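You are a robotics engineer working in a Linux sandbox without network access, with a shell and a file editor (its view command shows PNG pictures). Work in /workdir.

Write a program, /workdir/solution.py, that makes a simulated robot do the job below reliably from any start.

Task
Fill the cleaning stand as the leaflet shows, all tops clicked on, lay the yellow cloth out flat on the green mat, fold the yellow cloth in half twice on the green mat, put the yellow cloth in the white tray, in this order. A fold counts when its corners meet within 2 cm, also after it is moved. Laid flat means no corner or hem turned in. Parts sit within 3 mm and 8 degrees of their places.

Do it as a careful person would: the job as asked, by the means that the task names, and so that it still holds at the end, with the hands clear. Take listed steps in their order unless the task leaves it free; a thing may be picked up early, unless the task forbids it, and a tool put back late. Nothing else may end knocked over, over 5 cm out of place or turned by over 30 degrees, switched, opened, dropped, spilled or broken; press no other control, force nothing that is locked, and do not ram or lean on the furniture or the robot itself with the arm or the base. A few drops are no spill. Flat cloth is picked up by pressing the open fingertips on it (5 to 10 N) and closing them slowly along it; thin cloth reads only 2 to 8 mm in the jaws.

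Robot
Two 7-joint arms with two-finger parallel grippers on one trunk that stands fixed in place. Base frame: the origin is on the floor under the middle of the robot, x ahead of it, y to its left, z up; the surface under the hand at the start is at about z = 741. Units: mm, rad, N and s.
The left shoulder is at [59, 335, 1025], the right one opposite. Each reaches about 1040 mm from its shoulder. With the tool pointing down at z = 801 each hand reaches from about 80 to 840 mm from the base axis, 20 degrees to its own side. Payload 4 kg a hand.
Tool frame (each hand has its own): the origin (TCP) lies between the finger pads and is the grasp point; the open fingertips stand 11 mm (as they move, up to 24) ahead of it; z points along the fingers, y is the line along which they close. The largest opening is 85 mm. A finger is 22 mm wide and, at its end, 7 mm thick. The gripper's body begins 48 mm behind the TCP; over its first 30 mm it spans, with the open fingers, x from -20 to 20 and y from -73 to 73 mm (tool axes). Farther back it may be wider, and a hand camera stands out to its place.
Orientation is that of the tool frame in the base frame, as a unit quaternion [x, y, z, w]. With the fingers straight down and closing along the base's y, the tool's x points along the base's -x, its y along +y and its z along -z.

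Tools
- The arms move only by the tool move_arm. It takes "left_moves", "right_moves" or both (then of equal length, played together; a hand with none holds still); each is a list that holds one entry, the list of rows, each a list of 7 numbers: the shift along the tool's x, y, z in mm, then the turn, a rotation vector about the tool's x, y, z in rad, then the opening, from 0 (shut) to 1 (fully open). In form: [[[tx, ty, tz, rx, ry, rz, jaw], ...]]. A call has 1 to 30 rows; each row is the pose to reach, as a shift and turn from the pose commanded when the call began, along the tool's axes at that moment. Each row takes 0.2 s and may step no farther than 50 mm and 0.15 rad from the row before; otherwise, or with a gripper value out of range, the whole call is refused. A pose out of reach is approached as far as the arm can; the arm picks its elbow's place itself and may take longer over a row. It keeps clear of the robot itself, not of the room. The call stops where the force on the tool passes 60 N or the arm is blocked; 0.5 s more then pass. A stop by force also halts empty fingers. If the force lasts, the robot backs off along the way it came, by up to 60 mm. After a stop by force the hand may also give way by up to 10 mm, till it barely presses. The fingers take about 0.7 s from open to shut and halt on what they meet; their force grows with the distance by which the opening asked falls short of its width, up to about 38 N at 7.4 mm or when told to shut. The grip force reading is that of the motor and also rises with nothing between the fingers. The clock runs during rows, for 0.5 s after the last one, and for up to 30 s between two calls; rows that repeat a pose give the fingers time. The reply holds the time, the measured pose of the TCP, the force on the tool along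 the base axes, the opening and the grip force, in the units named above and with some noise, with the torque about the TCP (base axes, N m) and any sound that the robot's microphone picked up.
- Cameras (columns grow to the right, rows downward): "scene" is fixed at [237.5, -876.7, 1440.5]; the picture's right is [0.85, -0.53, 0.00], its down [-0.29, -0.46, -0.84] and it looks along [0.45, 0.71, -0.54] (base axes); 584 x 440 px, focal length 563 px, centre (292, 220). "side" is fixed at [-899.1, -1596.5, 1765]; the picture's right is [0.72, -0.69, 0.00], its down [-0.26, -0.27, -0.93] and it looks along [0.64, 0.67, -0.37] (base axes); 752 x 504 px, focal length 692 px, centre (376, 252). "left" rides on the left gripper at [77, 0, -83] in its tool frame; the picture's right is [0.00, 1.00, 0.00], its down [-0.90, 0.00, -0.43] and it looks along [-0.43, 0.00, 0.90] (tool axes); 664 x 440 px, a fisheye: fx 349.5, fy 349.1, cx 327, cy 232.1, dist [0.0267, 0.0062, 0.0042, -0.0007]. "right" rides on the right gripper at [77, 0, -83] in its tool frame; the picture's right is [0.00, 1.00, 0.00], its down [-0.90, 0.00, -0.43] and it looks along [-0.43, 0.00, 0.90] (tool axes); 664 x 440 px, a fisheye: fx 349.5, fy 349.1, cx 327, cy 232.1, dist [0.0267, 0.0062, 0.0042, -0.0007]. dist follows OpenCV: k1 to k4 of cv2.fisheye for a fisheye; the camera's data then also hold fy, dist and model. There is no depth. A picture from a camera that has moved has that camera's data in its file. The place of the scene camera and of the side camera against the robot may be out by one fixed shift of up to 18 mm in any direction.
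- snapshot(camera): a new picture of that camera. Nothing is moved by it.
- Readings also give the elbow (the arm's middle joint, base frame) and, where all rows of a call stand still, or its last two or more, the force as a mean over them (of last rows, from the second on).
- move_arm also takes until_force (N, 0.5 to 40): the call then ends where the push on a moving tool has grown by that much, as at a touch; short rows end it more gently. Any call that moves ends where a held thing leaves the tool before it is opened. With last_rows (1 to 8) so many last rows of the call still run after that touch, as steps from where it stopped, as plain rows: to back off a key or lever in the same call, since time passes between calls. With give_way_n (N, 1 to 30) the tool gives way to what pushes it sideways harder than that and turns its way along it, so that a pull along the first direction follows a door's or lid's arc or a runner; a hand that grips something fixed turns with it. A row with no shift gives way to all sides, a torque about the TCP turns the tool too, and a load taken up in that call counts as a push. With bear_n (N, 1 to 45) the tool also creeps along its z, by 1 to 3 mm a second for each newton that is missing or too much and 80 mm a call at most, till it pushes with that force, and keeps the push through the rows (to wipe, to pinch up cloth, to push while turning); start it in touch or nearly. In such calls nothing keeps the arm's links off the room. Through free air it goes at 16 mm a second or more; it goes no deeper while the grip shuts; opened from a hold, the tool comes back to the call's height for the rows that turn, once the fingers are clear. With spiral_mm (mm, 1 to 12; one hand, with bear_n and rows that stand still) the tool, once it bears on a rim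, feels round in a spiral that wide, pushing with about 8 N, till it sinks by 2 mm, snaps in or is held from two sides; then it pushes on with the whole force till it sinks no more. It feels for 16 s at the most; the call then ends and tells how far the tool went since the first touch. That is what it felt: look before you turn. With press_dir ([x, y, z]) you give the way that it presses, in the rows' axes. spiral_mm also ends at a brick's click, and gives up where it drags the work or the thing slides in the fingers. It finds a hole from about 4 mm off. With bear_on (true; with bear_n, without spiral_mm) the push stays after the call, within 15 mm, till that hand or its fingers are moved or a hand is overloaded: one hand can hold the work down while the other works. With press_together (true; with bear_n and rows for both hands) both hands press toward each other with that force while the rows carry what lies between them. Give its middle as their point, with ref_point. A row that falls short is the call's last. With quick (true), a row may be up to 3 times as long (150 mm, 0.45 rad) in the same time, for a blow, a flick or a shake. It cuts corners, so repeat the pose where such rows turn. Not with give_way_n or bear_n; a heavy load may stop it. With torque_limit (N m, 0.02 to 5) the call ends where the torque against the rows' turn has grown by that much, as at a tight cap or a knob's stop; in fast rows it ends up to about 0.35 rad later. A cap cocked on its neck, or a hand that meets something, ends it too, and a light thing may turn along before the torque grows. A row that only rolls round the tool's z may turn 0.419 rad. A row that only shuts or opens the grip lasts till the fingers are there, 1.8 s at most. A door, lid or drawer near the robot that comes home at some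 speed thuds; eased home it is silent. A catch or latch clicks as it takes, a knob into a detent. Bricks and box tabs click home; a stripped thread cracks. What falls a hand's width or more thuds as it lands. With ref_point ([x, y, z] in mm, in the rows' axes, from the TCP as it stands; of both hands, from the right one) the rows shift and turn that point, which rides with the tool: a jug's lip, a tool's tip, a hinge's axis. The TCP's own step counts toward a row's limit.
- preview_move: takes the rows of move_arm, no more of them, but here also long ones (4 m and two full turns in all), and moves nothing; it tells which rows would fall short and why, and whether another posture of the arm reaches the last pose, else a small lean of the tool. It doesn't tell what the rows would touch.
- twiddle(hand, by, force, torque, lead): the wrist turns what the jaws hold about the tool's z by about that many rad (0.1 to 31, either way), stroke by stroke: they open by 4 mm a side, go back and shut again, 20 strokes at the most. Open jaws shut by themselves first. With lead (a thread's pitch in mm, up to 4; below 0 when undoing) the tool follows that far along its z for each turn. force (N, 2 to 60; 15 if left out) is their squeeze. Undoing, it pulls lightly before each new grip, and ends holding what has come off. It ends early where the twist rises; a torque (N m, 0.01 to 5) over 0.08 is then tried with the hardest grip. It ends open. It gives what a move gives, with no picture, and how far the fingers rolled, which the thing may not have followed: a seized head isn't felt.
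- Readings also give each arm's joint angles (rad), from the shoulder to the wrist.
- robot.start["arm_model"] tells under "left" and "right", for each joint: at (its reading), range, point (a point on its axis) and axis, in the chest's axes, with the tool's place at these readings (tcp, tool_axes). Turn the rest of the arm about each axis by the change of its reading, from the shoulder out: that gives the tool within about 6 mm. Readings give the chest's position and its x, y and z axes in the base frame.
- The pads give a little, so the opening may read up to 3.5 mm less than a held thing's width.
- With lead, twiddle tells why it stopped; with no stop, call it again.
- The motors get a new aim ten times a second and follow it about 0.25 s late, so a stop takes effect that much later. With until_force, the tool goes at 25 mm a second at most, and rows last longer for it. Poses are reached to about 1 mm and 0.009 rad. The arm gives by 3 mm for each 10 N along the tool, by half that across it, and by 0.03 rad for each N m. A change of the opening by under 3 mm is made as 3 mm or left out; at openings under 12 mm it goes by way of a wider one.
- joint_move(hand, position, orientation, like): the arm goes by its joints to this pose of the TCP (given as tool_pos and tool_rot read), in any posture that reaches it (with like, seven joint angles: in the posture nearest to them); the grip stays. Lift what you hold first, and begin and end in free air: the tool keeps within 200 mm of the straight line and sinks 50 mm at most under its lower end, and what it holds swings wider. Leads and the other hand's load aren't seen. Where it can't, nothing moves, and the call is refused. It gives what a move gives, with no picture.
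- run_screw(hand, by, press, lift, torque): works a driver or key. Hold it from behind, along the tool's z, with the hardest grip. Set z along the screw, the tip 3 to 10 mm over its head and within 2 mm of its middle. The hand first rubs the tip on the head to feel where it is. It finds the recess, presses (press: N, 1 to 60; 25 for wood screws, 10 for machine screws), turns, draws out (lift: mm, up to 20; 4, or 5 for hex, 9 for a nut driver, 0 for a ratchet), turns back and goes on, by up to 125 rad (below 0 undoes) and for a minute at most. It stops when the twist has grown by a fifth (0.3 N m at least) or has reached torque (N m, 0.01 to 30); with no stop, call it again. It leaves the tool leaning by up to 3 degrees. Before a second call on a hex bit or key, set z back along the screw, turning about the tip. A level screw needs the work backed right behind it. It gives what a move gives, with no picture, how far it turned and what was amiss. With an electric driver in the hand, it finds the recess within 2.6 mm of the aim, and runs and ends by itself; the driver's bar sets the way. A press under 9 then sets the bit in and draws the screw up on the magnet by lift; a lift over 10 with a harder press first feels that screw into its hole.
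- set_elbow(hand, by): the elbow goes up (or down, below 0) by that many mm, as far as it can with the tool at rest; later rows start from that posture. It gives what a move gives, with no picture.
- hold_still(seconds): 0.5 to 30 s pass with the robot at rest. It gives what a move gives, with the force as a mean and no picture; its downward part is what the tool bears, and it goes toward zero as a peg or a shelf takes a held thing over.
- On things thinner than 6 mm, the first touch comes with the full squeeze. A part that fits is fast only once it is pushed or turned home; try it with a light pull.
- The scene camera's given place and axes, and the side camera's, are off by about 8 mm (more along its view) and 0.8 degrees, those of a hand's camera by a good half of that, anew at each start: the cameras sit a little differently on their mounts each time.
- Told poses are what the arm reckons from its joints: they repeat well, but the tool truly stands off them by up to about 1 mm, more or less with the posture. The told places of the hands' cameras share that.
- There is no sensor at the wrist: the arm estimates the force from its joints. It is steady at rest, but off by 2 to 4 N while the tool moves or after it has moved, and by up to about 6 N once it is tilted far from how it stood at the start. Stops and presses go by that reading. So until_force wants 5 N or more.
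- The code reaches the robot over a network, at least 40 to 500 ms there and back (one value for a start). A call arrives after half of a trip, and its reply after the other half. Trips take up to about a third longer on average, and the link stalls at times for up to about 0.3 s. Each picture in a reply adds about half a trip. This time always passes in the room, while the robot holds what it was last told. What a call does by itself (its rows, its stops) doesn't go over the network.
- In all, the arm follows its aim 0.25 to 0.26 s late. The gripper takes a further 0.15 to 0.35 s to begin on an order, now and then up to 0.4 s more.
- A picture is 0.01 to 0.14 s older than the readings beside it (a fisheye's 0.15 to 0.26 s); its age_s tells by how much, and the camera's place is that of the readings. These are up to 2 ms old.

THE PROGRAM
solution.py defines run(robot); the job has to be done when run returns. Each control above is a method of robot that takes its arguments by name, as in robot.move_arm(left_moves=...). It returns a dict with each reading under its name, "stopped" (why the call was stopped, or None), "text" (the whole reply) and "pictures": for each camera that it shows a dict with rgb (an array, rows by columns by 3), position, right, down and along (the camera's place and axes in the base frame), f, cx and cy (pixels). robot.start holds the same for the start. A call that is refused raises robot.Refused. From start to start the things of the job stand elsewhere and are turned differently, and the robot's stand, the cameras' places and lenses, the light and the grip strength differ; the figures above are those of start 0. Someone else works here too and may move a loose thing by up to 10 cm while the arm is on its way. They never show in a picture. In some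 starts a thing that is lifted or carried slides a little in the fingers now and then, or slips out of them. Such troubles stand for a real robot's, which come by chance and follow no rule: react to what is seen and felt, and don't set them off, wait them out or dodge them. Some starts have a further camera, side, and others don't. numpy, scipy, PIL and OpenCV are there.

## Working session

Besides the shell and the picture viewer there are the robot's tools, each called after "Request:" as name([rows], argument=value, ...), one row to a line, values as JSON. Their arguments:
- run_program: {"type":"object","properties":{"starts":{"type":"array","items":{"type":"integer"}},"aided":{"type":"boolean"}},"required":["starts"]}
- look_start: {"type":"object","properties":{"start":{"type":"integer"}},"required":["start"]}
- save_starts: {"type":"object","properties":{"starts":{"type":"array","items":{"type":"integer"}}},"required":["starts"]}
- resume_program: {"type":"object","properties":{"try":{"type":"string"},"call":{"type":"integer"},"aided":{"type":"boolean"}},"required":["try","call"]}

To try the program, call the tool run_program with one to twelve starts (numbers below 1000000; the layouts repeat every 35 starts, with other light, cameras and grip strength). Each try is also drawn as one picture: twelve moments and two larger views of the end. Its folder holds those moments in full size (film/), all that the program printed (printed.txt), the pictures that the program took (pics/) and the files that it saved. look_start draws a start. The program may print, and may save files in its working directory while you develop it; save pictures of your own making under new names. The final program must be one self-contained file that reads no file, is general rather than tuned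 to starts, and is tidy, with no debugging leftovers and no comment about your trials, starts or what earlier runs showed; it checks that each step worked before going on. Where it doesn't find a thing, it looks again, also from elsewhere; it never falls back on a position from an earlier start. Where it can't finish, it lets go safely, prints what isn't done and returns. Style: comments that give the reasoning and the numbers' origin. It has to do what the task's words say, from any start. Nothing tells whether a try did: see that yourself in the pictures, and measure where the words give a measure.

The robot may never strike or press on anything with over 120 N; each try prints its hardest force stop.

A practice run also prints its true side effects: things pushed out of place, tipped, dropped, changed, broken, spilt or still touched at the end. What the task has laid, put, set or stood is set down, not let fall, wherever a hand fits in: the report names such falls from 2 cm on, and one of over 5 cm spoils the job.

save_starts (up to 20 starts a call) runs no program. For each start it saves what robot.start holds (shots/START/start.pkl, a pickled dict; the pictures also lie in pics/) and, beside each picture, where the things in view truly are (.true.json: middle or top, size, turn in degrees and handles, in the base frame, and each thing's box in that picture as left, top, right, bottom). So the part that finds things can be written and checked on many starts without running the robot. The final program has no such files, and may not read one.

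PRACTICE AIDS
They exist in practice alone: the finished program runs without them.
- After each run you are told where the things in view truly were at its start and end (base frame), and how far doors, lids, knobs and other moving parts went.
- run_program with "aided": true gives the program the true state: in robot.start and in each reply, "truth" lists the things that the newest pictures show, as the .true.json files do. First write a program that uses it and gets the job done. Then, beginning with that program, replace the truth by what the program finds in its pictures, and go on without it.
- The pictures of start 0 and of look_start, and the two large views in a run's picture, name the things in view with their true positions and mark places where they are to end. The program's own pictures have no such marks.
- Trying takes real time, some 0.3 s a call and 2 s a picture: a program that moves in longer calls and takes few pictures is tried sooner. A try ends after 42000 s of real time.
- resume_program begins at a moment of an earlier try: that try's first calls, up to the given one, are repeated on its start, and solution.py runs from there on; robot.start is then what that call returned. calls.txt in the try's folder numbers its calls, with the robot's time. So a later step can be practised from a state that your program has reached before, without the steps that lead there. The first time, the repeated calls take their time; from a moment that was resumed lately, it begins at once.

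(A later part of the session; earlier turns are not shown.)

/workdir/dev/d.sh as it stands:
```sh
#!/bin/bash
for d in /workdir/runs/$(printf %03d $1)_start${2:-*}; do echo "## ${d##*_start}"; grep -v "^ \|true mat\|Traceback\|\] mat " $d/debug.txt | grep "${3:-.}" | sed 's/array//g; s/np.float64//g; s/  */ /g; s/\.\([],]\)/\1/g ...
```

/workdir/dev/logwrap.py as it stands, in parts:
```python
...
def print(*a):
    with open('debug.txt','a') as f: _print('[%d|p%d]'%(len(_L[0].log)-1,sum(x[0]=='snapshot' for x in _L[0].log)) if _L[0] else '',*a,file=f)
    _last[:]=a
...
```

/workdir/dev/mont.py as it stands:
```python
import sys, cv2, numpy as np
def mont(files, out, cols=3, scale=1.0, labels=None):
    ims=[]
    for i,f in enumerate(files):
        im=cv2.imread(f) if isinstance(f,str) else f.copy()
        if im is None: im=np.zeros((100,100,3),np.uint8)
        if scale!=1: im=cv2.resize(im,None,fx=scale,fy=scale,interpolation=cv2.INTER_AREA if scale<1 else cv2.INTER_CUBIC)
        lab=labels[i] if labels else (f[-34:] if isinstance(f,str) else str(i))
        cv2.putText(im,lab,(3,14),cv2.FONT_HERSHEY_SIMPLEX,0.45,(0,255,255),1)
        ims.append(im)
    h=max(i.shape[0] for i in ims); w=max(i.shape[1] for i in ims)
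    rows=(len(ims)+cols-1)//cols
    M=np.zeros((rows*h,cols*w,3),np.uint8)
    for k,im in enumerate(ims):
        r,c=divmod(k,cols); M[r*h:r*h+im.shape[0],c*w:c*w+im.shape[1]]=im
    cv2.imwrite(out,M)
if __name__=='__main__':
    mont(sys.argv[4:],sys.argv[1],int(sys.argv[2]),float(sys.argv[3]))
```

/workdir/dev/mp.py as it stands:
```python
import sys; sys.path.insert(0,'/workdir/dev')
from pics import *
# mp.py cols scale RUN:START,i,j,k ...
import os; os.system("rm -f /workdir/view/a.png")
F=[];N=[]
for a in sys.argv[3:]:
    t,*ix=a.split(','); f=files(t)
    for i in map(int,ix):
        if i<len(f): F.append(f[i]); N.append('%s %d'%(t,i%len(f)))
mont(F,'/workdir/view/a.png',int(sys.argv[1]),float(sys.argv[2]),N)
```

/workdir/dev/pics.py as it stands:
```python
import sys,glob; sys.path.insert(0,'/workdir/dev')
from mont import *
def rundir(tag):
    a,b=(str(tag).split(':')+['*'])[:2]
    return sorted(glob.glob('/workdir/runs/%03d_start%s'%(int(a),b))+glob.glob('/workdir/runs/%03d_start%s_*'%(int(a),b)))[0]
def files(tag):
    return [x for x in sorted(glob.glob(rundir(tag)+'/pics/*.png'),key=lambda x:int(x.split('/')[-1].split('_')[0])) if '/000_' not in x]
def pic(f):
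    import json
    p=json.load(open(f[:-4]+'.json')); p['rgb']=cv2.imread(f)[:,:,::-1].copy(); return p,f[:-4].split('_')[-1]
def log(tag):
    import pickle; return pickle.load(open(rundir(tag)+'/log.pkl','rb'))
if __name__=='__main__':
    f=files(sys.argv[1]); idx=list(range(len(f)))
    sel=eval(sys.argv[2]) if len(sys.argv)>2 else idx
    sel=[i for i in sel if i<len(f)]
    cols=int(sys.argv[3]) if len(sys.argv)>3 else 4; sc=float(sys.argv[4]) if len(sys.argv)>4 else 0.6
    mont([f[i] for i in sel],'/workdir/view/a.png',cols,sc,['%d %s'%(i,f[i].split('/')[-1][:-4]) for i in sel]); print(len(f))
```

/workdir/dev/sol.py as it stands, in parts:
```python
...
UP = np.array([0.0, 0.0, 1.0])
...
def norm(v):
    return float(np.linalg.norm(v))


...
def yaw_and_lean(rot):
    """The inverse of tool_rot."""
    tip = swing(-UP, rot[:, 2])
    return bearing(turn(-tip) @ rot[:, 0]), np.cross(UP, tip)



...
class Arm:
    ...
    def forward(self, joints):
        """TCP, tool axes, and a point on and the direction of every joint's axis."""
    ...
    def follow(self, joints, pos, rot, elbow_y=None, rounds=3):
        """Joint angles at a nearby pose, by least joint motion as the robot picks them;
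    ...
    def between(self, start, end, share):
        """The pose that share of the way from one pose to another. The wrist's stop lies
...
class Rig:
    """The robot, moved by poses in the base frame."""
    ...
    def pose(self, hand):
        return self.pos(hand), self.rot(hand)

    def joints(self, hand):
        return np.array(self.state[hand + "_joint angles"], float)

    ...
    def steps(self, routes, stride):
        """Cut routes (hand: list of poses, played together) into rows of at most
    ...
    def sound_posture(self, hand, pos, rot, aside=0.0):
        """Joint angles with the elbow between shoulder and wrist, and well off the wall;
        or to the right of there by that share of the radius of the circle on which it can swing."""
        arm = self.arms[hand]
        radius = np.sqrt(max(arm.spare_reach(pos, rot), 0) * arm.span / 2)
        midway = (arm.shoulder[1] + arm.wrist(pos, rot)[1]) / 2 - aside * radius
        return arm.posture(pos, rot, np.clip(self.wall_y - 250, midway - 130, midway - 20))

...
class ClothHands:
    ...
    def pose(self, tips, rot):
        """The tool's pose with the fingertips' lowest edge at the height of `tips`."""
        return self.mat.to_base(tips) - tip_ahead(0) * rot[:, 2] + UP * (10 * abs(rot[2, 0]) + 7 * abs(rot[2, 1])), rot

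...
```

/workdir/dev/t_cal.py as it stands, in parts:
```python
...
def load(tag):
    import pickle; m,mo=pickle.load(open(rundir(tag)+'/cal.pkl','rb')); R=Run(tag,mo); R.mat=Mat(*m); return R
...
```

```bash
cd /workdir/dev; python3 mp.py 3 0.8 88:94,58,64 2>&1 | tail -3
```

```text
(no output)
```

View /workdir/view/a.png

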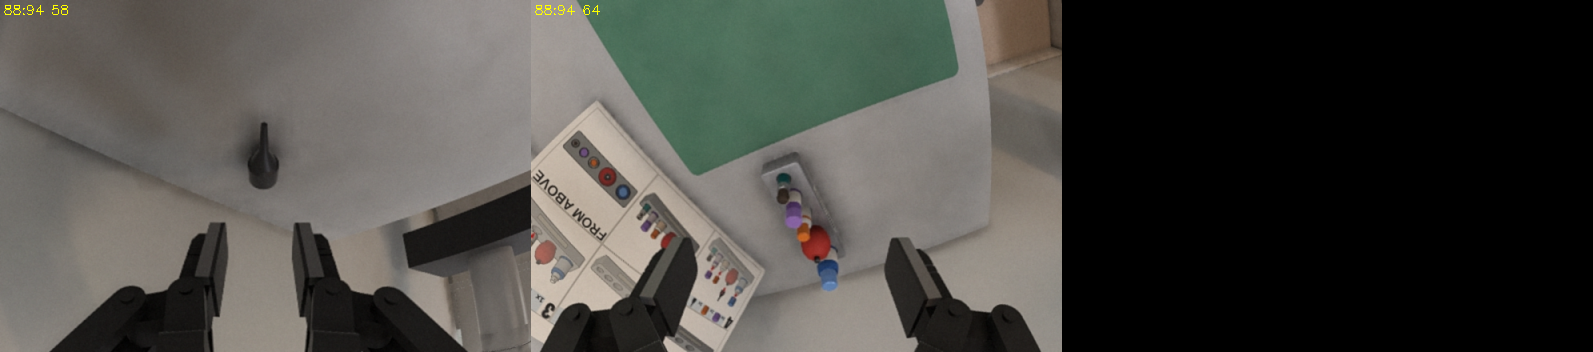

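```bash
cd /workdir/dev; cat src/20_arm.py
```

```text
# ---------------------------------------------------------------- arms

ASIDE = {"left": 0.0, "right": 0.3}  # when both hands work together, the right elbow makes room for the left wrist


class Arm:
    """Kinematics of one arm, from robot.start["arm_model"]."""

    def __init__(self, start, hand):
        model = start["arm_model"][hand]
        origin, axes = np.array(start["chest position"]), np.array(start["chest axes"])
        self.zero = np.array(model["at"])
        self.limits = np.array(model["range"])
        self.points = origin + np.array(model["point"]) @ axes
        self.axes = unit(np.array(model["axis"]) @ axes)
        self.tcp = origin + np.array(model["tcp"]) @ axes
        self.tool = Rotation.from_matrix((np.array(model["tool_axes"]) @ axes).T).as_matrix()
        self.shoulder, elbow, wrist = self.points[[1, 3, 5]]
        self.span = norm(elbow - self.shoulder) + norm(wrist - elbow)
        self.hand_length = norm(self.tcp - wrist)

    def forward(self, joints):
        """TCP, tool axes, and a point on and the direction of every joint's axis."""
        rot, shift, points, axes = np.eye(3), np.zeros(3), [], []
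        for point, axis, angle in zip(self.points, self.axes, joints - self.zero):
            points.append(rot @ point + shift)
            axes.append(rot @ axis)
            step = turn(axis * angle)
            shift, rot = shift + rot @ (point - step @ point), rot @ step
        return rot @ self.tcp + shift, rot @ self.tool, np.array(points), np.array(axes)

    def follow(self, joints, pos, rot, elbow_y=None, rounds=3):
        """Joint angles at a nearby pose, by least joint motion as the robot picks them;
        with elbow_y, the one posture that has the elbow at that y."""
        for _ in range(rounds):
            tcp, tool, points, axes = self.forward(joints)
            jacobian = np.vstack([np.cross(axes, tcp - points).T / 1000, axes.T])
            error = np.r_[(pos - tcp) / 1000, cv2.Rodrigues(rot @ tool.T)[0].ravel()]
            if elbow_y is not None:
                sway = np.cross(axes, points[3] - points)[:, 1] * (np.arange(7) < 3) / 1000
                jacobian = np.vstack([jacobian, sway])
                error = np.r_[error, np.clip(elbow_y - points[3, 1], -20, 20) / 1000]
            damped = jacobian @ jacobian.T + 1e-5 * np.eye(len(error))
            step = jacobian.T @ np.linalg.solve(damped, error)
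            joints = joints + step * min(1.0, 0.5 / max(np.abs(step).max(), 1e-9))
        return joints

    def posture(self, pos, rot, elbow_y):
        """Joint angles for any pose, elbow up: followed from a plain posture with the fingers down."""
        joints = np.array([0.0, 0.6, 0.0, 1.3, 0.0, 1.24, 0.0])
        plain = self.forward(joints)[:2]
        for share in np.linspace(0, 1, 20):
            joints = self.follow(joints, *self.between(plain, (pos, rot), share), elbow_y)
        return joints

    def give(self, joints, force):
        """How far a force on the TCP bends the arm. These joint stiffnesses (N mm per rad)
        match the stated 3 mm for 10 N, and show that it bends outward as well as up."""
        tcp, _, points, axes = self.forward(joints)
        levers = np.cross(axes, tcp - points)
        return levers.T @ (levers @ force / np.repeat([1.8e6, 5e5], [4, 3]))

    def wrist(self, pos, rot):
        return pos - self.hand_length * rot[:, 2]

    def spare_reach(self, pos, rot):
        """How much farther from the shoulder the wrist could be."""
        return self.span - norm(self.wrist(pos, rot) - self.shoulder)

    def within_reach(self, pos, rot):
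        """The position, drawn in toward the shoulder at the same height if it is too far."""
        pos = np.array(pos, float)
        for _ in range(4):
            pos += heading(self.outward(self.wrist(pos, rot))) * min(self.spare_reach(pos, rot) - 20, 0)
        return pos

    def outward(self, pos):
        return bearing(pos - self.shoulder)

    def between(self, start, end, share):
        """The pose that share of the way from one pose to another. The wrist's stop lies
        where the camera faces the shoulder, so a large turn goes round the other way."""
        numbers = []
        for pos, rot in (start, end):
            yaw, lean = yaw_and_lean(rot)
            numbers.append(np.r_[pos, self.outward(pos) + wrap(yaw - self.outward(pos)), lean])
        change = numbers[1] - numbers[0]
        if abs(wrap(change[3])) < 0.6:
            change[3] = wrap(change[3])
        mixed = numbers[0] + share * change
        return mixed[:3], tool_rot(mixed[3], mixed[4:])


class Rig:
    """The robot, moved by poses in the base frame."""

    def __init__(self, robot):
        self.robot = robot
        self.state = robot.start
        self.arms = {hand: Arm(robot.start, hand) for hand in HANDS}
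        self.jaws = {hand: FULL_OPENING for hand in HANDS}
        self.mounts = {hand: np.zeros(7) for hand in HANDS}
        self.clicks = 0
        self.wall_y = 400.0  # beside the left elbow; on the safe side until the mat is found

    def pos(self, hand):
        return np.array(self.state[hand + "_tool_pos"], float)

    def rot(self, hand):
        return Rotation.from_quat(self.state[hand + "_tool_rot"]).as_matrix()

    def pose(self, hand):
        return self.pos(hand), self.rot(hand)

    def joints(self, hand):
        return np.array(self.state[hand + "_joint angles"], float)

    def opening(self, hand):
        return self.state[hand + "_opening"]

    def squeeze(self, hand):
        return self.state[hand + "_gripper_force"]

    def force(self, hand):
        return np.array(self.state[hand + "_contact_force"], float)

    def look(self, hand):
        picture = self.robot.snapshot(camera=hand)["pictures"][hand]
        return View(picture, hand, self.pose(hand), self.opening(hand), self.mounts[hand])

    def steps(self, routes, stride):
        """Cut routes (hand: list of poses, played together) into rows of at most
        `stride` mm and 0.13 rad, which leaves room under the limit of 0.15 rad."""
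        rows = {hand: [] for hand in routes}
        here = {hand: self.pose(hand) for hand in routes}
        for leg in zip(*routes.values()):
            count = 1
            for hand, goal in zip(routes, leg):
                probe = [self.arms[hand].between(here[hand], goal, s)[1] for s in np.linspace(0, 1, 5)]
                angle = 4 * max(norm(rotvec_of(a.T @ b)) for a, b in zip(probe, probe[1:]))
                count = max(count, int(np.ceil(max(norm(goal[0] - here[hand][0]) / stride, angle / 0.13))))
            for hand, goal in zip(routes, leg):
                rows[hand] += [self.arms[hand].between(here[hand], goal, (k + 1) / count) for k in range(count)]
                here[hand] = goal
        return rows

    def row_to(self, hand, pos, rot):
        """The shift and turn, in the tool's axes, from where the hand is to that pose."""
        return (pos - self.pos(hand)) @ self.rot(hand), rotvec_of(self.rot(hand).T @ rot)

    def send(self, rows, **options):
        """One move_arm call; rows are (shift, turn, opening in mm) in the tool's axes."""
        moves = {hand + "_moves": [[[*map(float, shift), *map(float, spin), float(np.clip(jaw / FULL_OPENING, 0, 1))]
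                                    for shift, spin, jaw in own]] for hand, own in rows.items()}
        try:
            self.state = self.robot.move_arm(**moves, **options)
        except self.robot.Refused as refusal:
            raise Trouble(f"a move was refused: {refusal}") from None
        for hand, own in rows.items():
            self.jaws[hand] = own[-1][2]
        self.clicks += any(word in str(self.state.get("heard")) for word in ("snap", "click"))
        return self.state["stopped"]

    def play(self, routes, stride=45.0, jaw=None, **options):
        """Run routes; returns why the robot stopped early, or None. Two resting rows end
        them, because pictures lag the readings and the arm takes that long to settle."""
        poses = {hand: own + own[-1:] * 2 for hand, own in self.steps(routes, stride).items()}
        if not self.spares_wall(poses.get("left", [])):
            raise Trouble("the left elbow would come too near the wall")
        while any(poses.values()):
            rows = {hand: [(*self.row_to(hand, *pose), self.jaws[hand] if jaw is None else jaw) for pose in own[:30]]
                    for hand, own in poses.items()}
            # A rotation vector flips over at half a turn, so a call ends before that.
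            count = min(next((k for k, row in enumerate(own) if norm(row[1]) > 2.9), len(own))
                        for own in rows.values())
            stopped = self.send({hand: own[:max(count, 1)] for hand, own in rows.items()}, **options)
            if stopped:
                return stopped
            poses = {hand: own[max(count, 1):] for hand, own in poses.items()}
        return None

    def travel(self, routes, within=3.0, **options):
        """Run routes through free air, and make sure that the hands arrive."""
        for _ in range(3):
            if stopped := self.play(routes, **options):
                raise Trouble(stopped)
            routes = {hand: own[-1:] for hand, own in routes.items()}
            miss = max(norm(self.pos(hand) - own[0][0]) for hand, own in routes.items())
            if miss < within:
                return
        if miss > max(within, 3):
            raise Trouble(f"a hand stays {miss:.0f} mm short of its aim")

    def go(self, hand, pos, rot=None, **options):
        self.travel({hand: [(np.asarray(pos, float), self.rot(hand) if rot is None else rot)]}, **options)

    def feel(self, hand, pos, rot=None, force=6.0, stride=4.0):
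        """Move slowly until the push has grown by `force`; tells whether it did."""
        goal = (np.asarray(pos, float), self.rot(hand) if rot is None else rot)
        return bool(self.play({hand: [goal]}, stride, until_force=force))

    def fingers(self, hands, openings, **options):
        """Stand still and step the fingers through openings (mm), one a row."""
        still = np.zeros(3)
        return self.send({hand: [(still, still, jaw) for jaw in openings] for hand in hands}, **options)

    def press(self, hand, force, floor):
        """Push down harder and harder, till there is a click, that force is reached or the
        TCP has sunk to the height `floor`; then ease off. The arm is a spring, so the aim
        goes on against the way that it bends or has strayed, which keeps the push straight."""
        clicks, start, jaw = self.clicks, self.pos(hand), self.jaws[hand]
        sunk = still = np.zeros(3)
        for _ in range(14):
            missing = force - self.force(hand)[2]
            if self.clicks > clicks or missing < 2 or self.pos(hand)[2] < floor:
                break
            bend = self.arms[hand].give(self.joints(hand), min(2 * missing, 16) * UP)
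            step = -(bend + at_height(self.pos(hand) - start, 0)) @ self.rot(hand)
            stopped = self.send({hand: [(step * share, still, jaw) for share in (0.5, 1, 1, 1)]})
            sunk = still if stopped else sunk + step  # a stop takes the aim back by itself
            print('press', self.pos(hand) - UP * floor, self.force(hand), self.state.get('heard'), self.opening(hand), (stopped or '')[:70]) #DEV
            if stopped:
                break
        self.send({hand: [(-sunk * share, still, jaw) for share in (0.25, 0.5, 0.75, 1, 1)]})

    def sound_posture(self, hand, pos, rot, aside=0.0):
        """Joint angles with the elbow between shoulder and wrist, and well off the wall;
        or to the right of there by that share of the radius of the circle on which it can swing."""
        arm = self.arms[hand]
        radius = np.sqrt(max(arm.spare_reach(pos, rot), 0) * arm.span / 2)
        midway = (arm.shoulder[1] + arm.wrist(pos, rot)[1]) / 2 - aside * radius
        return arm.posture(pos, rot, np.clip(self.wall_y - 250, midway - 130, midway - 20))

    def arms_fit(self, poses):
        """Whether both hands can hover over these poses at once: the robot keeps the arms' middle lines 127 mm apart."""
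        lines = []
        for hand, (pos, rot) in poses.items():
            tcp, _, points, _ = self.arms[hand].forward(self.sound_posture(hand, pos + 70 * UP, rot, ASIDE[hand]))
            lines.append(np.linspace(points[[3, 5]], [points[5], tcp], 20).reshape(-1, 3))
        return np.linalg.norm(lines[0][:, None] - lines[1], axis=2).min() > 133

    def can_work_at(self, hand, pos, rot):
        """Whether a pose is in reach, off the joints' stops, and with the wrist not so
        straight that small moves would swing the arm about."""
        arm = self.arms[hand]
        if arm.spare_reach(pos, rot) < 10 or abs(wrap(yaw_and_lean(rot)[0] - arm.outward(pos))) > 2.6:
            return False
        joints = self.sound_posture(hand, pos, rot)
        inside = (joints > arm.limits[:, 0] + 0.2) & (joints < arm.limits[:, 1] - [0.2, 0.2, 0.2, 0.15, 0.5, 0.08, 0.2])
        return inside.all() and joints[5] > 0.35 and norm(arm.forward(joints)[0] - pos) < 2

    def swing_to(self, hand, pos, rot, aside=0.0, halvings=2):
        """Go by the joints, high in the air, into a sound posture; rows let the elbow drift.
        Where the robot finds no way, it goes in shorter stages."""
        like = self.sound_posture(hand, self.arms[hand].within_reach(pos, rot), rot, aside)
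        pos, rot = self.arms[hand].forward(like)[:2]
        try:
            self.state = self.robot.joint_move(hand=hand, position=pos.tolist(), like=like.tolist(),
                                               orientation=Rotation.from_matrix(rot).as_quat().tolist())
        except self.robot.Refused:
            if halvings == 0:
                return self.go(hand, pos, rot, within=10)
            self.swing_to(hand, *self.arms[hand].between(self.pose(hand), (pos, rot), 0.5), aside, halvings - 1)
            return self.swing_to(hand, pos, rot, aside, halvings - 1)
        if self.state["stopped"]:
            raise Trouble(self.state["stopped"])
        self.fingers([hand], [self.jaws[hand]])  # time to settle

    def look_at(self, hand, target, distance, rot, slant=0.2):
        """A picture with the target that far away, in the part clear of the fingers;
        a slant of 0.48 would put it in the middle."""
        self.jaws[hand] = FULL_OPENING
        self.swing_to(hand, target - rot @ (distance * unit([-slant, 0, 1]) + HAND_CAMERA), rot)
        return self.look(hand)

    def spares_wall(self, poses, margin=0.0):
        """Whether the left elbow would stay off the wall through these rows."""
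        arm, joints = self.arms["left"], self.joints("left")
        limit = max(self.wall_y - 95 - margin, arm.forward(joints)[2][3, 1] + 5)  # the elbow's shell is 65 mm thick
        for pos, rot in poses:
            joints = arm.follow(joints, pos, rot)
            if arm.forward(joints)[2][3, 1] > limit:
                return False
        return True
```

```bash
cd /workdir; cat dev/calls.py; cat dev/logwrap.py
```

```text
import sys; sys.path.insert(0,'/workdir/dev')
from pics import *
np.set_printoptions(precision=2,suppress=True,linewidth=220)
def show(tag,a,b,h='left'):
    L=log(tag)
    for k in range(a,min(b+1,len(L))):
        n,kw,r=L[k]
        if n=='snapshot': continue
        arg=np.round(kw[h+'_moves'][0][-1],2).tolist() if h+'_moves' in kw else np.round(kw.get('like',0),2).tolist()
        print(tag,k,n[:5],arg,r.get(h+'_tool_pos'),'F',r.get(h+'_contact_force'),'o',r.get(h+'_opening'),r.get(h+'_joint angles') if '-j' in sys.argv else '',(r.get('stopped') or r.get('refused') or '')[:75],r.get('heard') or '')
if __name__=='__main__':
    for t in sys.argv[1:]:
        if t[0]!='-': tag,a,b=t.split(','); show(tag,int(a),int(b),'right' if '-r' in sys.argv else 'left')

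# ---- dev logging wrapper
import pickle as _pk, time as _tm, traceback as _tb
class _Log:
    def __init__(s,robot):
        s._r=robot; s.start=robot.start; s.Refused=robot.Refused; s.log=[('start',{},s._strip(robot.start))]; s.truth={}; s._tr(robot.start)
    def _tr(s,r):
        t=r.get('truth')
        if t:
            for x in (t['things'] if isinstance(t,dict) else t): s.truth[x['name']]=x
    def _strip(s,r):
        r=dict(r); r['pictures']={c:{k:v for k,v in p.items() if k!='rgb'} for c,p in (r.get('pictures') or {}).items()}; return r
    def __getattr__(s,n):
        f=getattr(s._r,n)
        def call(**kw):
            t=_tm.time()
            try: r=f(**kw)
            except s.Refused as e:
                s.log.append((n,kw,{'refused':str(e)})); raise
            q=s._strip(r); q['real']=_tm.time()-t; s.log.append((n,kw,q)); s._tr(r); return r
        return call
_print=print
_L=[None]
def print(*a):
    with open('debug.txt','a') as f: _print('[%d|p%d]'%(len(_L[0].log)-1,sum(x[0]=='snapshot' for x in _L[0].log)) if _L[0] else '',*a,file=f)
    _last[:]=a
_last=[]
np.set_printoptions(precision=2,suppress=True,linewidth=200)
def run(robot):
    L=_Log(robot); _L[0]=L; t=_tm.time()
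    try: main(L)
    except Exception: print(_tb.format_exc()); _print(_tb.format_exc()[-120:]); _last[:]=[]
    finally:
        _pk.dump(L.log,open('log.pkl','wb')); _print('real %.0f s;'%(_tm.time()-t),' '.join(map(str,_last))[:200])
_N=dict(zip([SPRAY,BULB,GLUE,TUBE,BRUSH,SPRAY_CAP,NOZZLE,DROPPER_CAP,SWAB_CAP],['screen spray bottle','dust blower bulb','glue remover bottle','swab tube','lens brush','spray cap','blower nozzle','dropper cap','swab cap']))
def TRUE(shape):
    t=_L[0].truth.get(_N[shape]); return t and (t['centre'],t['tilt'])
def ERR(p):
    t=_L[0].truth.get(_N[p.shape] if isinstance(p,Part) else 'cleaning stand')
    if not t: return ''
    if isinstance(p,Part): return 'ERR %s tilt %.0f/%d'%(np.round(p.middle-t['centre'],1),np.degrees(np.arccos(np.clip(p.axis[2],-1,1))),t['tilt'])
    return 'ERR %s yaw %.1f'%(np.round(p.top-UP*15-t['centre'],1),np.degrees(wrap(p.yaw-np.radians(t['yaw']))))
def SAVE(mat,mo):
    _pk.dump((np.r_[mat.centre,mat.yaw,2*mat.half],mo),open('cal.pkl','wb')); print('true mat',_L[0].truth.get('green mat'))
def BAD(p):
    t=_L[0].truth.get(_N[p.shape])
    if not t: return False
    ax=UP if t['tilt']<45 else heading(np.radians(t['yaw'])) if t['tilt']<135 else -UP
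    return norm(p.middle-t['centre'])>4.5 or p.axis@ax<0.9
def CLOTH_(mat,label='',snap=True):
    if snap: _L[0].snapshot(camera='scene')
    t=_L[0].truth.get('yellow cloth')
    if not t: return None
    c=mat.to_local(np.array(t['own_corners'])); print('CLOTH',label,np.round(c).astype(int).tolist(),t.get('lies_open'),'t',[x[2]['time_s'] for x in _L[0].log if 'time_s' in x[2]][-1]); return c
TIME_LIMIT=1e9
ARC_TEST=[]
```

```bash
cd /workdir/dev; cat > t_slip.py <<'E'
import sys,glob,pickle,os,numpy as np
for d in sorted(glob.glob('/workdir/runs/0[0-9][0-9]_start*')):
    if not os.path.exists(d+'/log.pkl'): continue
    try: L=pickle.load(open(d+'/log.pkl','rb'))
    except Exception: continue
    tag=os.path.basename(d); held=False; carries=0; swings=0; hi=[]; out=[]; z0=None
    for k,(n,kw,r) in enumerate(L):
        if 'left_opening' not in r: continue
        if n=='move_arm' and 'left_moves' in kw:
            rows=kw['left_moves'][0]; j=rows[-1][6]
            if not held and j==0 and r['left_opening']>10 and len(rows)==4:
                held=True; carries+=1; z0=r['left_tool_pos'][2]; t0=r['time_s']; k0=k; o=r['left_opening']
            elif j>0: held=False
        if held and n=='joint_move': swings+=1
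        if held and r.get('stopped') and 'left the tool' in r['stopped']:
            out.append('SLIP call %d %s o%.0f dt %.1f dz %.0f pos %s %s'%(k,n[:5],o,r['time_s']-t0,r['left_tool_pos'][2]-z0,np.round(r['left_tool_pos']),r.get('heard'))); held=False
    if out or (swings and int(tag[:3])>=60): print(tag,carries,'swings',swings,*out)
E
python3 t_slip.py
```

```text
Traceback (most recent call last):
  File "/workdir/dev/t_slip.py", line 7, in <module>
    for k,(n,kw,r) in enumerate(L):
          ^^^^^^^^
ValueError: too many values to unpack (expected 3)
```

```bash
cd /workdir/dev; sed -i "s/    tag=os.path.basename(d);/    if len(L[0])!=3: continue\n    tag=os.path.basename(d);/" t_slip.py; python3 t_slip.py
```

```text
011_start9 12 swings 0 SLIP call 338 move_ o16 dt 1.8 dz 45 pos [500. 274. 839.] None
052_start21 13 swings 1 SLIP call 211 move_ o17 dt 9.9 dz 34 pos [638. 120. 800.] None
062_start31 12 swings 1
062_start39 12 swings 1
062_start40 11 swings 1
062_start44 15 swings 1 SLIP call 253 move_ o17 dt 2.1 dz 89 pos [610. 255. 859.] None
062_start45 11 swings 2
062_start47 14 swings 1
062_start48 15 swings 1 SLIP call 284 move_ o16 dt 2.4 dz 101 pos [587. 158. 870.] thud SLIP call 312 move_ o16 dt 2.6 dz 19 pos [528. 130. 785.] None
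069_start49 11 swings 1
069_start50 12 swings 2
069_start51 13 swings 1
069_start52 13 swings 0 SLIP call 259 move_ o15 dt 2.1 dz 22 pos [526. 229. 794.] None
069_start53 12 swings 1
069_start54 12 swings 1
069_start55 11 swings 1
069_start56 13 swings 1
069_start58 11 swings 2
069_start59 12 swings 1
069_start60 12 swings 1
074_start64 11 swings 1
074_start67 12 swings 1 SLIP call 275 move_ o16 dt 3.6 dz 16 pos [501. 163. 774.] None
074_start68 12 swings 2
074_start69 11 swings 2
074_start71 12 swings 3
074_start76 11 swings 1
074_start78 13 swings 2
074_start95 12 swings 1
075_start104 11 swings 2
075_start111 11 swings 1
075_start113 13 swings 3
075_start130 12 swings 1
075_start72 15 swings 0 SLIP call 232 move_ o17 dt 1.9 dz 89 pos [532. 229. 860.] None
075_start73 12 swings 1
075_start84 11 swings 1
075_start91 14 swings 1
075_start93 11 swings 2
075_start99 11 swings 1
088_start65 14 swings 1
088_start66 12 swings 1
088_start75 11 swings 2
088_start79 19 swings 0 SLIP call 359 move_ o16 dt 3.1 dz 103 pos [605. 317. 881.] thud SLIP call 417 move_ o16 dt 2.0 dz 102 pos [570. 186. 880.] None
088_start80 11 swings 2
088_start82 14 swings 1
088_start92 12 swings 0 SLIP call 250 move_ o16 dt 6.0 dz 24 pos [537. 162. 782.] None
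088_start94 11 swings 1 SLIP call 269 joint o16 dt 6.4 dz 136 pos [535. 240. 907.] thud
088_start95 12 swings 1
```

```bash
cd /workdir/dev; cat > t_slip2.py <<'E'
import sys,glob,pickle,os,numpy as np
for tag,k0 in [('011_start9',338),('052_start21',211),('062_start44',253),('062_start48',284),('062_start48',312),('069_start52',259),('074_start67',275),('075_start72',232),('088_start79',359),('088_start79',417),('088_start92',250),('088_start94',269)]:
    L=pickle.load(open('/workdir/runs/%s/log.pkl'%tag,'rb'))
    def tr(rng):
        o={}
        for k in rng:
            t=L[k][2].get('truth')
            if t:
                for x in (t['things'] if isinstance(t,dict) else t): o[x['name']]=x
        return o
    a=tr(range(k0)); b=tr(range(k0,min(k0+22,len(L))))
    for n in b:
        if n in a and 'centre' in a[n] and np.linalg.norm(np.subtract(a[n]['centre'],b[n]['centre']))>5:
            print(tag,k0,n,a[n]['centre'],a[n]['tilt'],'slip at',L[k0][2]['left_tool_pos'],'->',b[n]['centre'],b[n]['tilt'], 'rows',len(L[k0][1].get('left_moves',[[]])[0]))
E
python3 t_slip2.py; dev=1; cd ..; dev/d.sh 88 79 'TROUBLE\|=====' 150
```

```text
052_start21 211 dropper cap [647.0, 261.0, 787.0] 91 slip at [637.9, 119.6, 800.1] -> [638.0, 128.0, 746.0] 90 rows 19
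062_start44 253 dropper cap [553.0, 143.0, 754.0] 0 slip at [609.6, 255.2, 859.3] -> [577.0, 306.0, 750.0] 90 rows 12
062_start48 284 blower nozzle [548.0, 79.0, 762.0] 0 slip at [587.3, 157.5, 869.8] -> [535.0, 170.0, 747.0] 90 rows 18
062_start48 312 blower nozzle [535.0, 171.0, 747.0] 90 slip at [527.8, 129.6, 785.1] -> [535.0, 156.0, 745.0] 103 rows 26
069_start52 259 blower nozzle [526.0, 235.0, 755.0] 90 slip at [525.5, 228.6, 794.1] -> [507.0, 232.0, 753.0] 102 rows 25
074_start67 275 blower nozzle [395.0, 513.0, 739.0] 90 slip at [501.1, 162.9, 774.1] -> [501.0, 159.0, 738.0] 102 rows 16
075_start72 232 dropper cap [496.0, 190.0, 755.0] 0 slip at [531.8, 229.3, 860.5] -> [531.0, 155.0, 753.0] 90 rows 17
088_start79 359 blower nozzle [478.0, 142.0, 773.0] 0 slip at [605.0, 317.0, 880.9] -> [607.0, 365.0, 755.0] 102 rows 18
088_start79 417 blower nozzle [552.0, 141.0, 773.0] 0 slip at [569.5, 185.8, 880.3] -> [560.0, 201.0, 757.0] 106 rows 18
088_start92 250 blower nozzle [554.0, 387.0, 743.0] 90 slip at [536.8, 162.3, 782.0] -> [556.0, 159.0, 743.0] 102 rows 26
088_start94 269 blower nozzle [574.0, 374.0, 937.0] 90 slip at [534.8, 240.4, 907.4] -> [324.0, 372.0, 11.0] 102 rows 0
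## 79
[67|p18] ===== spray bottle 0 150.0
[82|p22] ===== blower bulb 0 208.2
[98|p26] ===== glue remover 0 237.5
[98|p26] TROUBLE the glue remover is not in view
[116|p32] ===== glue remover 1 268.4
[131|p36] ===== swab tube 1 323.9
[148|p40] ===== lens brush 1 353.9
[163|p44] ===== spray cap 1 382.3
[174|p47] TROUBLE the spray cap is no longer where it was
[193|p53] ===== spray cap 2 436.2
[220|p59] ===== swab cap 2 495.5
[249|p65] ===== dropper cap 2 543.6
[261|p66] ===== dropper cap 2 582.5
[284|p70] ===== dropper cap 2 631.3
[295|p71] ===== dropper cap 2 658.1
[322|p77] ===== blower nozzle 2 704.3
[333|p78] ===== blower nozzle 2 733.4
[344|p79] ===== blower nozzle 2 759.3
[359|p82] TROUBLE stopped in row 13 (left hand): the held thing left the tool; the commanded pose is now the measured one
[379|p88] ===== blower nozzle 3 823.9
[391|p89] ===== blower nozzle 3 867.2
[402|p90] ===== blower nozzle 3 894.3
[417|p93] TROUBLE stopped in row 7 (left hand): the held thing left the tool; the commanded pose is now the measured one
[437|p99] ===== blower nozzle 4 956.5
[448|p100] ===== blower nozzle 4 989.2
[500|p112] ===== 0 1070.2
[546|p124] TROUBLE no second corner lies open
[633|p144] ===== 0 1435.4
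[660|p150] ===== 1 1504.4
[685|p157] ===== 2 1574.2
[712|p163] ===== 2 1654.0
```

```bash
cd /workdir/dev; cat pics.py | head -50; cat > t_sw.py <<'E'
import sys,glob,pickle,os,numpy as np
sys.path.insert(0,'/workdir/dev')
from sol import *
import builtins; print=builtins.print
np.set_printoptions(precision=2,suppress=True,linewidth=200)
class R: pass
def cases():
  for d in sorted(glob.glob('/workdir/runs/0[6-9][0-9]_start*')):
    if not os.path.exists(d+'/log.pkl') or not os.path.exists(d+'/cal.pkl'): continue
    L=pickle.load(open(d+'/log.pkl','rb'))
    if 'arm_model' not in L[0][2]: continue
    cal=pickle.load(open(d+'/cal.pkl','rb'))[0]
    held=False
    for k,(n,kw,r) in enumerate(L):
        if 'left_opening' not in r: continue
        if n=='move_arm' and 'left_moves' in kw:
            rows=kw['left_moves'][0]; j=rows[-1][6]
            if not held and j==0 and r['left_opening']>10 and len(rows)==4: held=True; k0=k
            elif j>0: held=False
        if held and n=='joint_move' and not r.get('stopped'):
            held=False
            rb=R(); rb.start=L[0][2]; rig=Rig(rb); rig.state=L[k+2][2]; goal=rig.pose('left'); rig.state=L[k0][2]
            yield os.path.basename(d),k,rig,goal,cal
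if __name__=='__main__':
  for tag,k,rig,goal,cal in cases():
    arm=rig.arms['left']; j=rig.joints('left'); rig.wall_y=cal[1]+551-abs(cal[3])*0
    st=rig.pose('left'); ys=[arm.forward(j)[2][3,1]]
    for p in rig.steps({'left':[goal]},45.)['left']:
        j=arm.follow(j,*p); ys.append(arm.forward(j)[2][3,1])
    print(tag,k,np.round(st[0]),'yaw %.1f pitch %.2f'%(yaw_and_lean(st[1])[0],np.arcsin(st[1][2,0])),'->',np.round(goal[0]),'yaw %.1f pitch %.2f'%(yaw_and_lean(goal[1])[0],np.arcsin(goal[1][2,0])),'elbow %.0f..%.0f..%.0f'%(ys[0],max(ys),ys[-1]),'lim %.0f'%(rig.wall_y-120))
E
python3 t_sw.py; grep -n "wall_y" src/*.py
```

```text
import sys,glob; sys.path.insert(0,'/workdir/dev')
from mont import *
def rundir(tag):
    a,b=(str(tag).split(':')+['*'])[:2]
    return sorted(glob.glob('/workdir/runs/%03d_start%s'%(int(a),b))+glob.glob('/workdir/runs/%03d_start%s_*'%(int(a),b)))[0]
def files(tag):
    return [x for x in sorted(glob.glob(rundir(tag)+'/pics/*.png'),key=lambda x:int(x.split('/')[-1].split('_')[0])) if '/000_' not in x]
def pic(f):
    import json
    p=json.load(open(f[:-4]+'.json')); p['rgb']=cv2.imread(f)[:,:,::-1].copy(); return p,f[:-4].split('_')[-1]
def log(tag):
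    import pickle; return pickle.load(open(rundir(tag)+'/log.pkl','rb'))
if __name__=='__main__':
    f=files(sys.argv[1]); idx=list(range(len(f)))
    sel=eval(sys.argv[2]) if len(sys.argv)>2 else idx
    sel=[i for i in sel if i<len(f)]
    cols=int(sys.argv[3]) if len(sys.argv)>3 else 4; sc=float(sys.argv[4]) if len(sys.argv)>4 else 0.6
    mont([f[i] for i in sel],'/workdir/view/a.png',cols,sc,['%d %s'%(i,f[i].split('/')[-1][:-4]) for i in sel]); print(len(f))
062_start31 214 [437. 281. 759.] yaw -0.2 pitch -0.61 -> [461. 127. 764.] yaw -2.1 pitch 0.96 elbow 258..521..521 lim 399
062_start39 240 [564. 429. 782.] yaw 2.3 pitch 0.36 -> [529.  80. 797.] yaw -2.1 pitch 0.30 elbow 251..421..421 lim 363
062_start40 256 [602. 216. 765.] yaw -1.2 pitch -0.61 -> [597. 114. 769.] yaw -2.0 pitch 0.96 elbow 154..456..456 lim 386
062_start44 284 [577. 298. 768.] yaw -1.5 pitch -0.61 -> [559. 163. 775.] yaw -1.9 pitch 0.96 elbow 159..499..499 lim 436
062_start45 219 [586. 334. 766.] yaw 2.1 pitch -0.60 -> [568. 126. 768.] yaw -2.0 pitch 0.96 elbow 402..447..447 lim 422
062_start45 261 [436. 238. 764.] yaw -0.1 pitch -0.61 -> [468. 150. 769.] yaw -2.0 pitch 0.96 elbow 238..534..534 lim 422
062_start47 237 [501. 137. 764.] yaw -1.6 pitch -0.61 -> [508. 141. 769.] yaw -2.0 pitch 0.96 elbow 82..511..511 lim 438
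062_start48 214 [479. 346. 767.] yaw -1.6 pitch -0.61 -> [483. 100. 774.] yaw -2.1 pitch 0.96 elbow 129..443..443 lim 369
069_start49 222 [366. 493. 776.] yaw -1.4 pitch -0.61 -> [440. 210. 783.] yaw -1.9 pitch 0.96 elbow 165..529..529 lim 483
069_start50 216 [463. 452. 770.] yaw 0.0 pitch -0.66 -> [462. 136. 950.] yaw -2.1 pitch 0.96 elbow 296..452..452 lim 405
069_start51 249 [556. 113. 768.] yaw 1.1 pitch -0.60 -> [559. 119. 773.] yaw -2.0 pitch 0.96 elbow 300..497..497 lim 415
069_start53 263 [360. 278. 760.] yaw -1.8 pitch -0.61 -> [447. 159. 767.] yaw -2.0 pitch 0.96 elbow 62..536..536 lim 442
069_start54 213 [705.  73. 777.] yaw -1.9 pitch -0.61 -> [581. 117. 776.] yaw -2.0 pitch 0.96 elbow 73..450..450 lim 409
069_start55 236 [576. 298. 767.] yaw 0.7 pitch -0.61 -> [578. 189. 774.] yaw -1.9 pitch 0.97 elbow 343..500..500 lim 454
069_start56 226 [639. 130. 760.] yaw 1.2 pitch -0.62 -> [646. 138. 765.] yaw -1.9 pitch 0.96 elbow 288..432..432 lim 440
069_start58 219 [479. 414. 775.] yaw -2.1 pitch -0.61 -> [543. 126. 782.] yaw -2.0 pitch 0.96 elbow 110..460..460 lim 394
069_start58 262 [437. 239. 774.] yaw -0.6 pitch -0.60 -> [467. 128. 780.] yaw -2.1 pitch 0.97 elbow 196..511..511 lim 394
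069_start59 301 [572. 376. 764.] yaw -0.9 pitch -0.61 -> [554.  76. 770.] yaw -2.1 pitch 0.96 elbow 229..409..409 lim 343
069_start60 216 [536. 288. 761.] yaw -2.4 pitch -0.61 -> [556. 198. 769.] yaw -1.9 pitch 0.96 elbow 62..549..549 lim 481
074_start64 242 [469. 213. 776.] yaw -1.7 pitch -0.61 -> [456. 137. 782.] yaw -2.1 pitch 0.97 elbow 69..470..470 lim 397
074_start67 235 [552. 330. 759.] yaw -0.7 pitch -0.61 -> [587. 206. 765.] yaw -1.9 pitch 0.97 elbow 240..531..531 lim 486
074_start68 230 [400. 300. 766.] yaw -1.0 pitch -0.61 -> [452. 161. 772.] yaw -2.0 pitch 0.96 elbow 147..514..514 lim 443
074_start68 272 [485. 392. 766.] yaw -1.9 pitch -0.60 -> [500. 165. 771.] yaw -2.0 pitch 0.97 elbow 173..553..553 lim 443
074_start69 209 [496. 330. 769.] yaw -0.4 pitch -0.61 -> [503. 254. 776.] yaw -1.8 pitch 0.96 elbow 268..600..600 lim 532
074_start69 251 [541. 461. 769.] yaw -2.0 pitch -0.61 -> [504. 255. 774.] yaw -1.8 pitch 0.97 elbow 215..628..628 lim 532
074_start71 261 [489. 181. 777.] yaw 1.2 pitch -0.61 -> [489. 190. 781.] yaw -1.9 pitch 0.96 elbow 337..572..572 lim 479
074_start71 302 [570. 496. 775.] yaw -2.1 pitch -0.61 -> [563. 199. 959.] yaw -1.9 pitch 0.96 elbow 221..518..518 lim 479
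074_start76 219 [520. 293. 772.] yaw 2.0 pitch -0.61 -> [513. 176. 779.] yaw -2.0 pitch 0.97 elbow 348..463..463 lim 455
074_start78 260 [457. 242. 776.] yaw -1.8 pitch -0.61 -> [463. 272. 779.] yaw -1.8 pitch 0.96 elbow 54..580..580 lim 528
074_start78 362 [462. 249. 775.] yaw 1.4 pitch -0.61 -> [464. 272. 779.] yaw -1.8 pitch 0.97 elbow 383..638..638 lim 528
074_start95 248 [537. 287. 766.] yaw -2.4 pitch -0.61 -> [555. 198. 771.] yaw -1.9 pitch 0.96 elbow 63..541..541 lim 481
075_start104 209 [496. 329. 778.] yaw -0.4 pitch -0.61 -> [504. 254. 784.] yaw -1.8 pitch 0.96 elbow 267..597..597 lim 532
075_start104 250 [540. 462. 776.] yaw -2.0 pitch -0.61 -> [504. 255. 783.] yaw -1.8 pitch 0.97 elbow 215..626..626 lim 532
075_start111 217 [519. 293. 766.] yaw 1.9 pitch -0.61 -> [512. 177. 772.] yaw -1.9 pitch 0.96 elbow 351..466..466 lim 455
075_start113 221 [465. 262. 766.] yaw 1.4 pitch -0.61 -> [466. 272. 769.] yaw -1.8 pitch 0.96 elbow 448..680..680 lim 528
075_start113 324 [461. 248. 765.] yaw 1.4 pitch -0.61 -> [466. 272. 947.] yaw -1.8 pitch 0.96 elbow 390..588..588 lim 528
075_start130 217 [537. 288. 760.] yaw -2.4 pitch -0.61 -> [556. 199. 767.] yaw -1.9 pitch 0.96 elbow 62..551..551 lim 482
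075_start73 267 [508. 322. 777.] yaw 2.5 pitch -0.61 -> [523. 208. 781.] yaw -1.9 pitch 0.95 elbow 342..439..439 lim 493
075_start84 216 [366. 494. 773.] yaw -1.4 pitch -0.61 -> [440. 209. 779.] yaw -1.9 pitch 0.96 elbow 163..527..527 lim 484
075_start91 262 [644. 127. 773.] yaw 1.2 pitch -0.61 -> [647. 139. 777.] yaw -1.9 pitch 0.96 elbow 276..419..419 lim 439
075_start93 222 [477. 415. 776.] yaw -2.1 pitch -0.61 -> [543. 124. 782.] yaw -2.0 pitch 0.96 elbow 107..463..463 lim 393
075_start93 265 [437. 238. 775.] yaw -0.6 pitch -0.61 -> [468. 128. 781.] yaw -2.1 pitch 0.96 elbow 194..509..509 lim 393
075_start99 217 [468. 213. 772.] yaw -1.7 pitch -0.61 -> [479. 135. 778.] yaw -2.1 pitch 0.96 elbow 66..464..464 lim 397
088_start65 261 [452. 162. 777.] yaw 1.1 pitch -0.61 -> [456. 171. 782.] yaw -2.0 pitch 0.96 elbow 348..592..592 lim 449
088_start66 221 [436. 282. 777.] yaw -0.2 pitch -0.61 -> [461. 127. 783.] yaw -2.1 pitch 0.96 elbow 256..517..517 lim 399
088_start75 253 [602. 216. 767.] yaw -1.3 pitch -0.61 -> [595. 115. 951.] yaw -2.0 pitch 0.96 elbow 154..439..439 lim 387
088_start80 223 [583. 335. 775.] yaw 2.5 pitch -0.62 -> [568. 125. 781.] yaw -2.0 pitch 0.95 elbow 399..453..453 lim 423
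088_start80 263 [437. 239. 774.] yaw -0.1 pitch -0.61 -> [469. 152. 780.] yaw -2.0 pitch 0.95 elbow 239..529..529 lim 423
088_start82 257 [500. 136. 777.] yaw -1.6 pitch -0.61 -> [507. 138. 783.] yaw -2.0 pitch 0.97 elbow 83..502..502 lim 437
088_start95 218 [537. 287. 765.] yaw -2.4 pitch -0.62 -> [556. 199. 771.] yaw -1.9 pitch 0.95 elbow 62..544..544 lim 481
src/20_arm.py:104:        self.wall_y = 400.0  # beside the left elbow; on the safe side until the mat is found
src/20_arm.py:232:        return arm.posture(pos, rot, np.clip(self.wall_y - 250, midway - 130, midway - 20))
src/20_arm.py:279:        limit = max(self.wall_y - 95 - margin, arm.forward(joints)[2][3, 1] + 5)  # the elbow's shell is 65 mm thick
src/90_main.py:18:    rig.wall_y = min(mat.to_base([x, WALL, 0])[1] for x in (-450, -150))
```

```bash
cd /workdir/dev; cat > t_sw2.py <<'E'
from t_sw import *
import builtins; print=builtins.print
for n,(tag,k,rig,goal,cal) in enumerate(cases()):
    if n%2 or goal[0][2]>900: continue
    arm=rig.arms['left']; j=rig.joints('left'); rig.wall_y=cal[1]+551-10
    st=rig.pose('left'); st=(st[0]+15*UP,st[1]); goal=(goal[0]+5*UP,goal[1]); j=arm.follow(j,*st)
    path=np.array([arm.between(st,goal,s)[0] for s in np.linspace(0,1,200)])
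    A=[];B=[];E=[];Z=[]
    for s in np.linspace(0,1,6)[1:]:
        p=arm.between(st,goal,s); like=rig.sound_posture('left',*p)
        tc=np.array([arm.forward(j+(like-j)*u)[0] for u in np.linspace(0,1,9)])
        A.append(np.linalg.norm(tc[:,None]-path,axis=2).min(1).max()); Z.append((tc[:,2]-p[0][2]).min())
        jj=j
        for u in np.linspace(s-0.2,s,6): jj=arm.follow(jj,*arm.between(st,goal,u))
        E.append(arm.forward(jj)[2][3,1]-(rig.wall_y-95))
        B.append(max(norm(arm.forward(jj+(like-jj)*u)[0]-p[0]) for u in np.linspace(0,1,9)))
        j=like
    print(tag,'A',np.round(A),'z',np.round(min(Z)),'B',np.round(B),'over',np.round(max(E)),'end',np.round(arm.forward(j)[2][3,1]-(rig.wall_y-95)))
E
python3 t_sw2.py
```

```text
062_start31 A [2. 2. 2. 2. 1.] z -0.0 B [2. 2. 2. 2. 1.] over -104.0 end -155.0
062_start40 A [3. 4. 6. 6. 3.] z -2.0 B [0. 1. 4. 5. 3.] over -96.0 end -155.0
062_start45 A [6. 1. 1. 1. 1.] z -5.0 B [12.  0.  0.  0.  0.] over -49.0 end -155.0
062_start47 A [4. 5. 5. 5. 5.] z -3.0 B [0. 3. 3. 2. 4.] over -86.0 end -155.0
069_start49 A [19.  6.  6.  5.  3.] z -16.0 B [3. 4. 3. 2. 1.] over -101.0 end -155.0
069_start51 A [2. 0. 0. 0. 0.] z -1.0 B [6. 2. 1. 1. 1.] over -88.0 end -155.0
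069_start54 A [7. 4. 4. 4. 4.] z -3.0 B [0. 3. 2. 3. 4.] over -93.0 end -155.0
069_start56 A [0. 0. 0. 0. 0.] z 0.0 B [1. 1. 1. 1. 1.] over -124.0 end -155.0
069_start58 A [2. 3. 3. 3. 2.] z -1.0 B [0. 2. 3. 3. 2.] over -95.0 end -155.0
069_start60 A [30. 13.  6.  4.  2.] z -25.0 B [ 3. 23.  2.  1.  1.] over -93.0 end -155.0
074_start67 A [2. 3. 3. 4. 3.] z -1.0 B [0. 1. 1. 2. 3.] over -105.0 end -155.0
074_start68 A [7. 8. 8. 5. 2.] z -5.0 B [0. 6. 4. 2. 1.] over -91.0 end -155.0
074_start69 A [ 8. 13.  7.  4.  2.] z -5.0 B [3. 8. 2. 1. 1.] over -119.0 end -155.0
074_start78 A [13. 11. 10.  6.  3.] z -11.0 B [6. 6. 5. 2. 2.] over -103.0 end -155.0
074_start95 A [30. 13.  7.  3.  2.] z -25.0 B [ 4. 21.  2.  1.  1.] over -97.0 end -155.0
075_start104 A [ 8. 12.  7.  4.  3.] z -5.0 B [3. 8. 2. 1. 1.] over -120.0 end -155.0
075_start113 A [8. 0. 0. 0. 0.] z -3.0 B [16.  1.  1.  2.  1.] over -46.0 end -155.0
075_start130 A [30. 13.  7.  4.  2.] z -25.0 B [ 4. 22.  2.  1.  2.] over -96.0 end -155.0
075_start84 A [20.  6.  6.  5.  3.] z -16.0 B [3. 4. 3. 2. 1.] over -101.0 end -155.0
075_start93 A [17.  8.  5.  3.  2.] z -15.0 B [ 0. 11.  2.  1.  1.] over -66.0 end -155.0
075_start99 A [10.  6.  7.  7.  4.] z -9.0 B [3. 3. 4. 4. 2.] over -87.0 end -155.0
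088_start66 A [2. 2. 2. 2. 1.] z -0.0 B [2. 2. 2. 2. 1.] over -106.0 end -155.0
088_start80 A [7. 2. 2. 1. 1.] z -4.0 B [11.  0.  0.  0.  0.] over -54.0 end -155.0
088_start82 A [4. 5. 5. 5. 4.] z -3.0 B [0. 2. 2. 2. 4.] over -88.0 end -155.0
```

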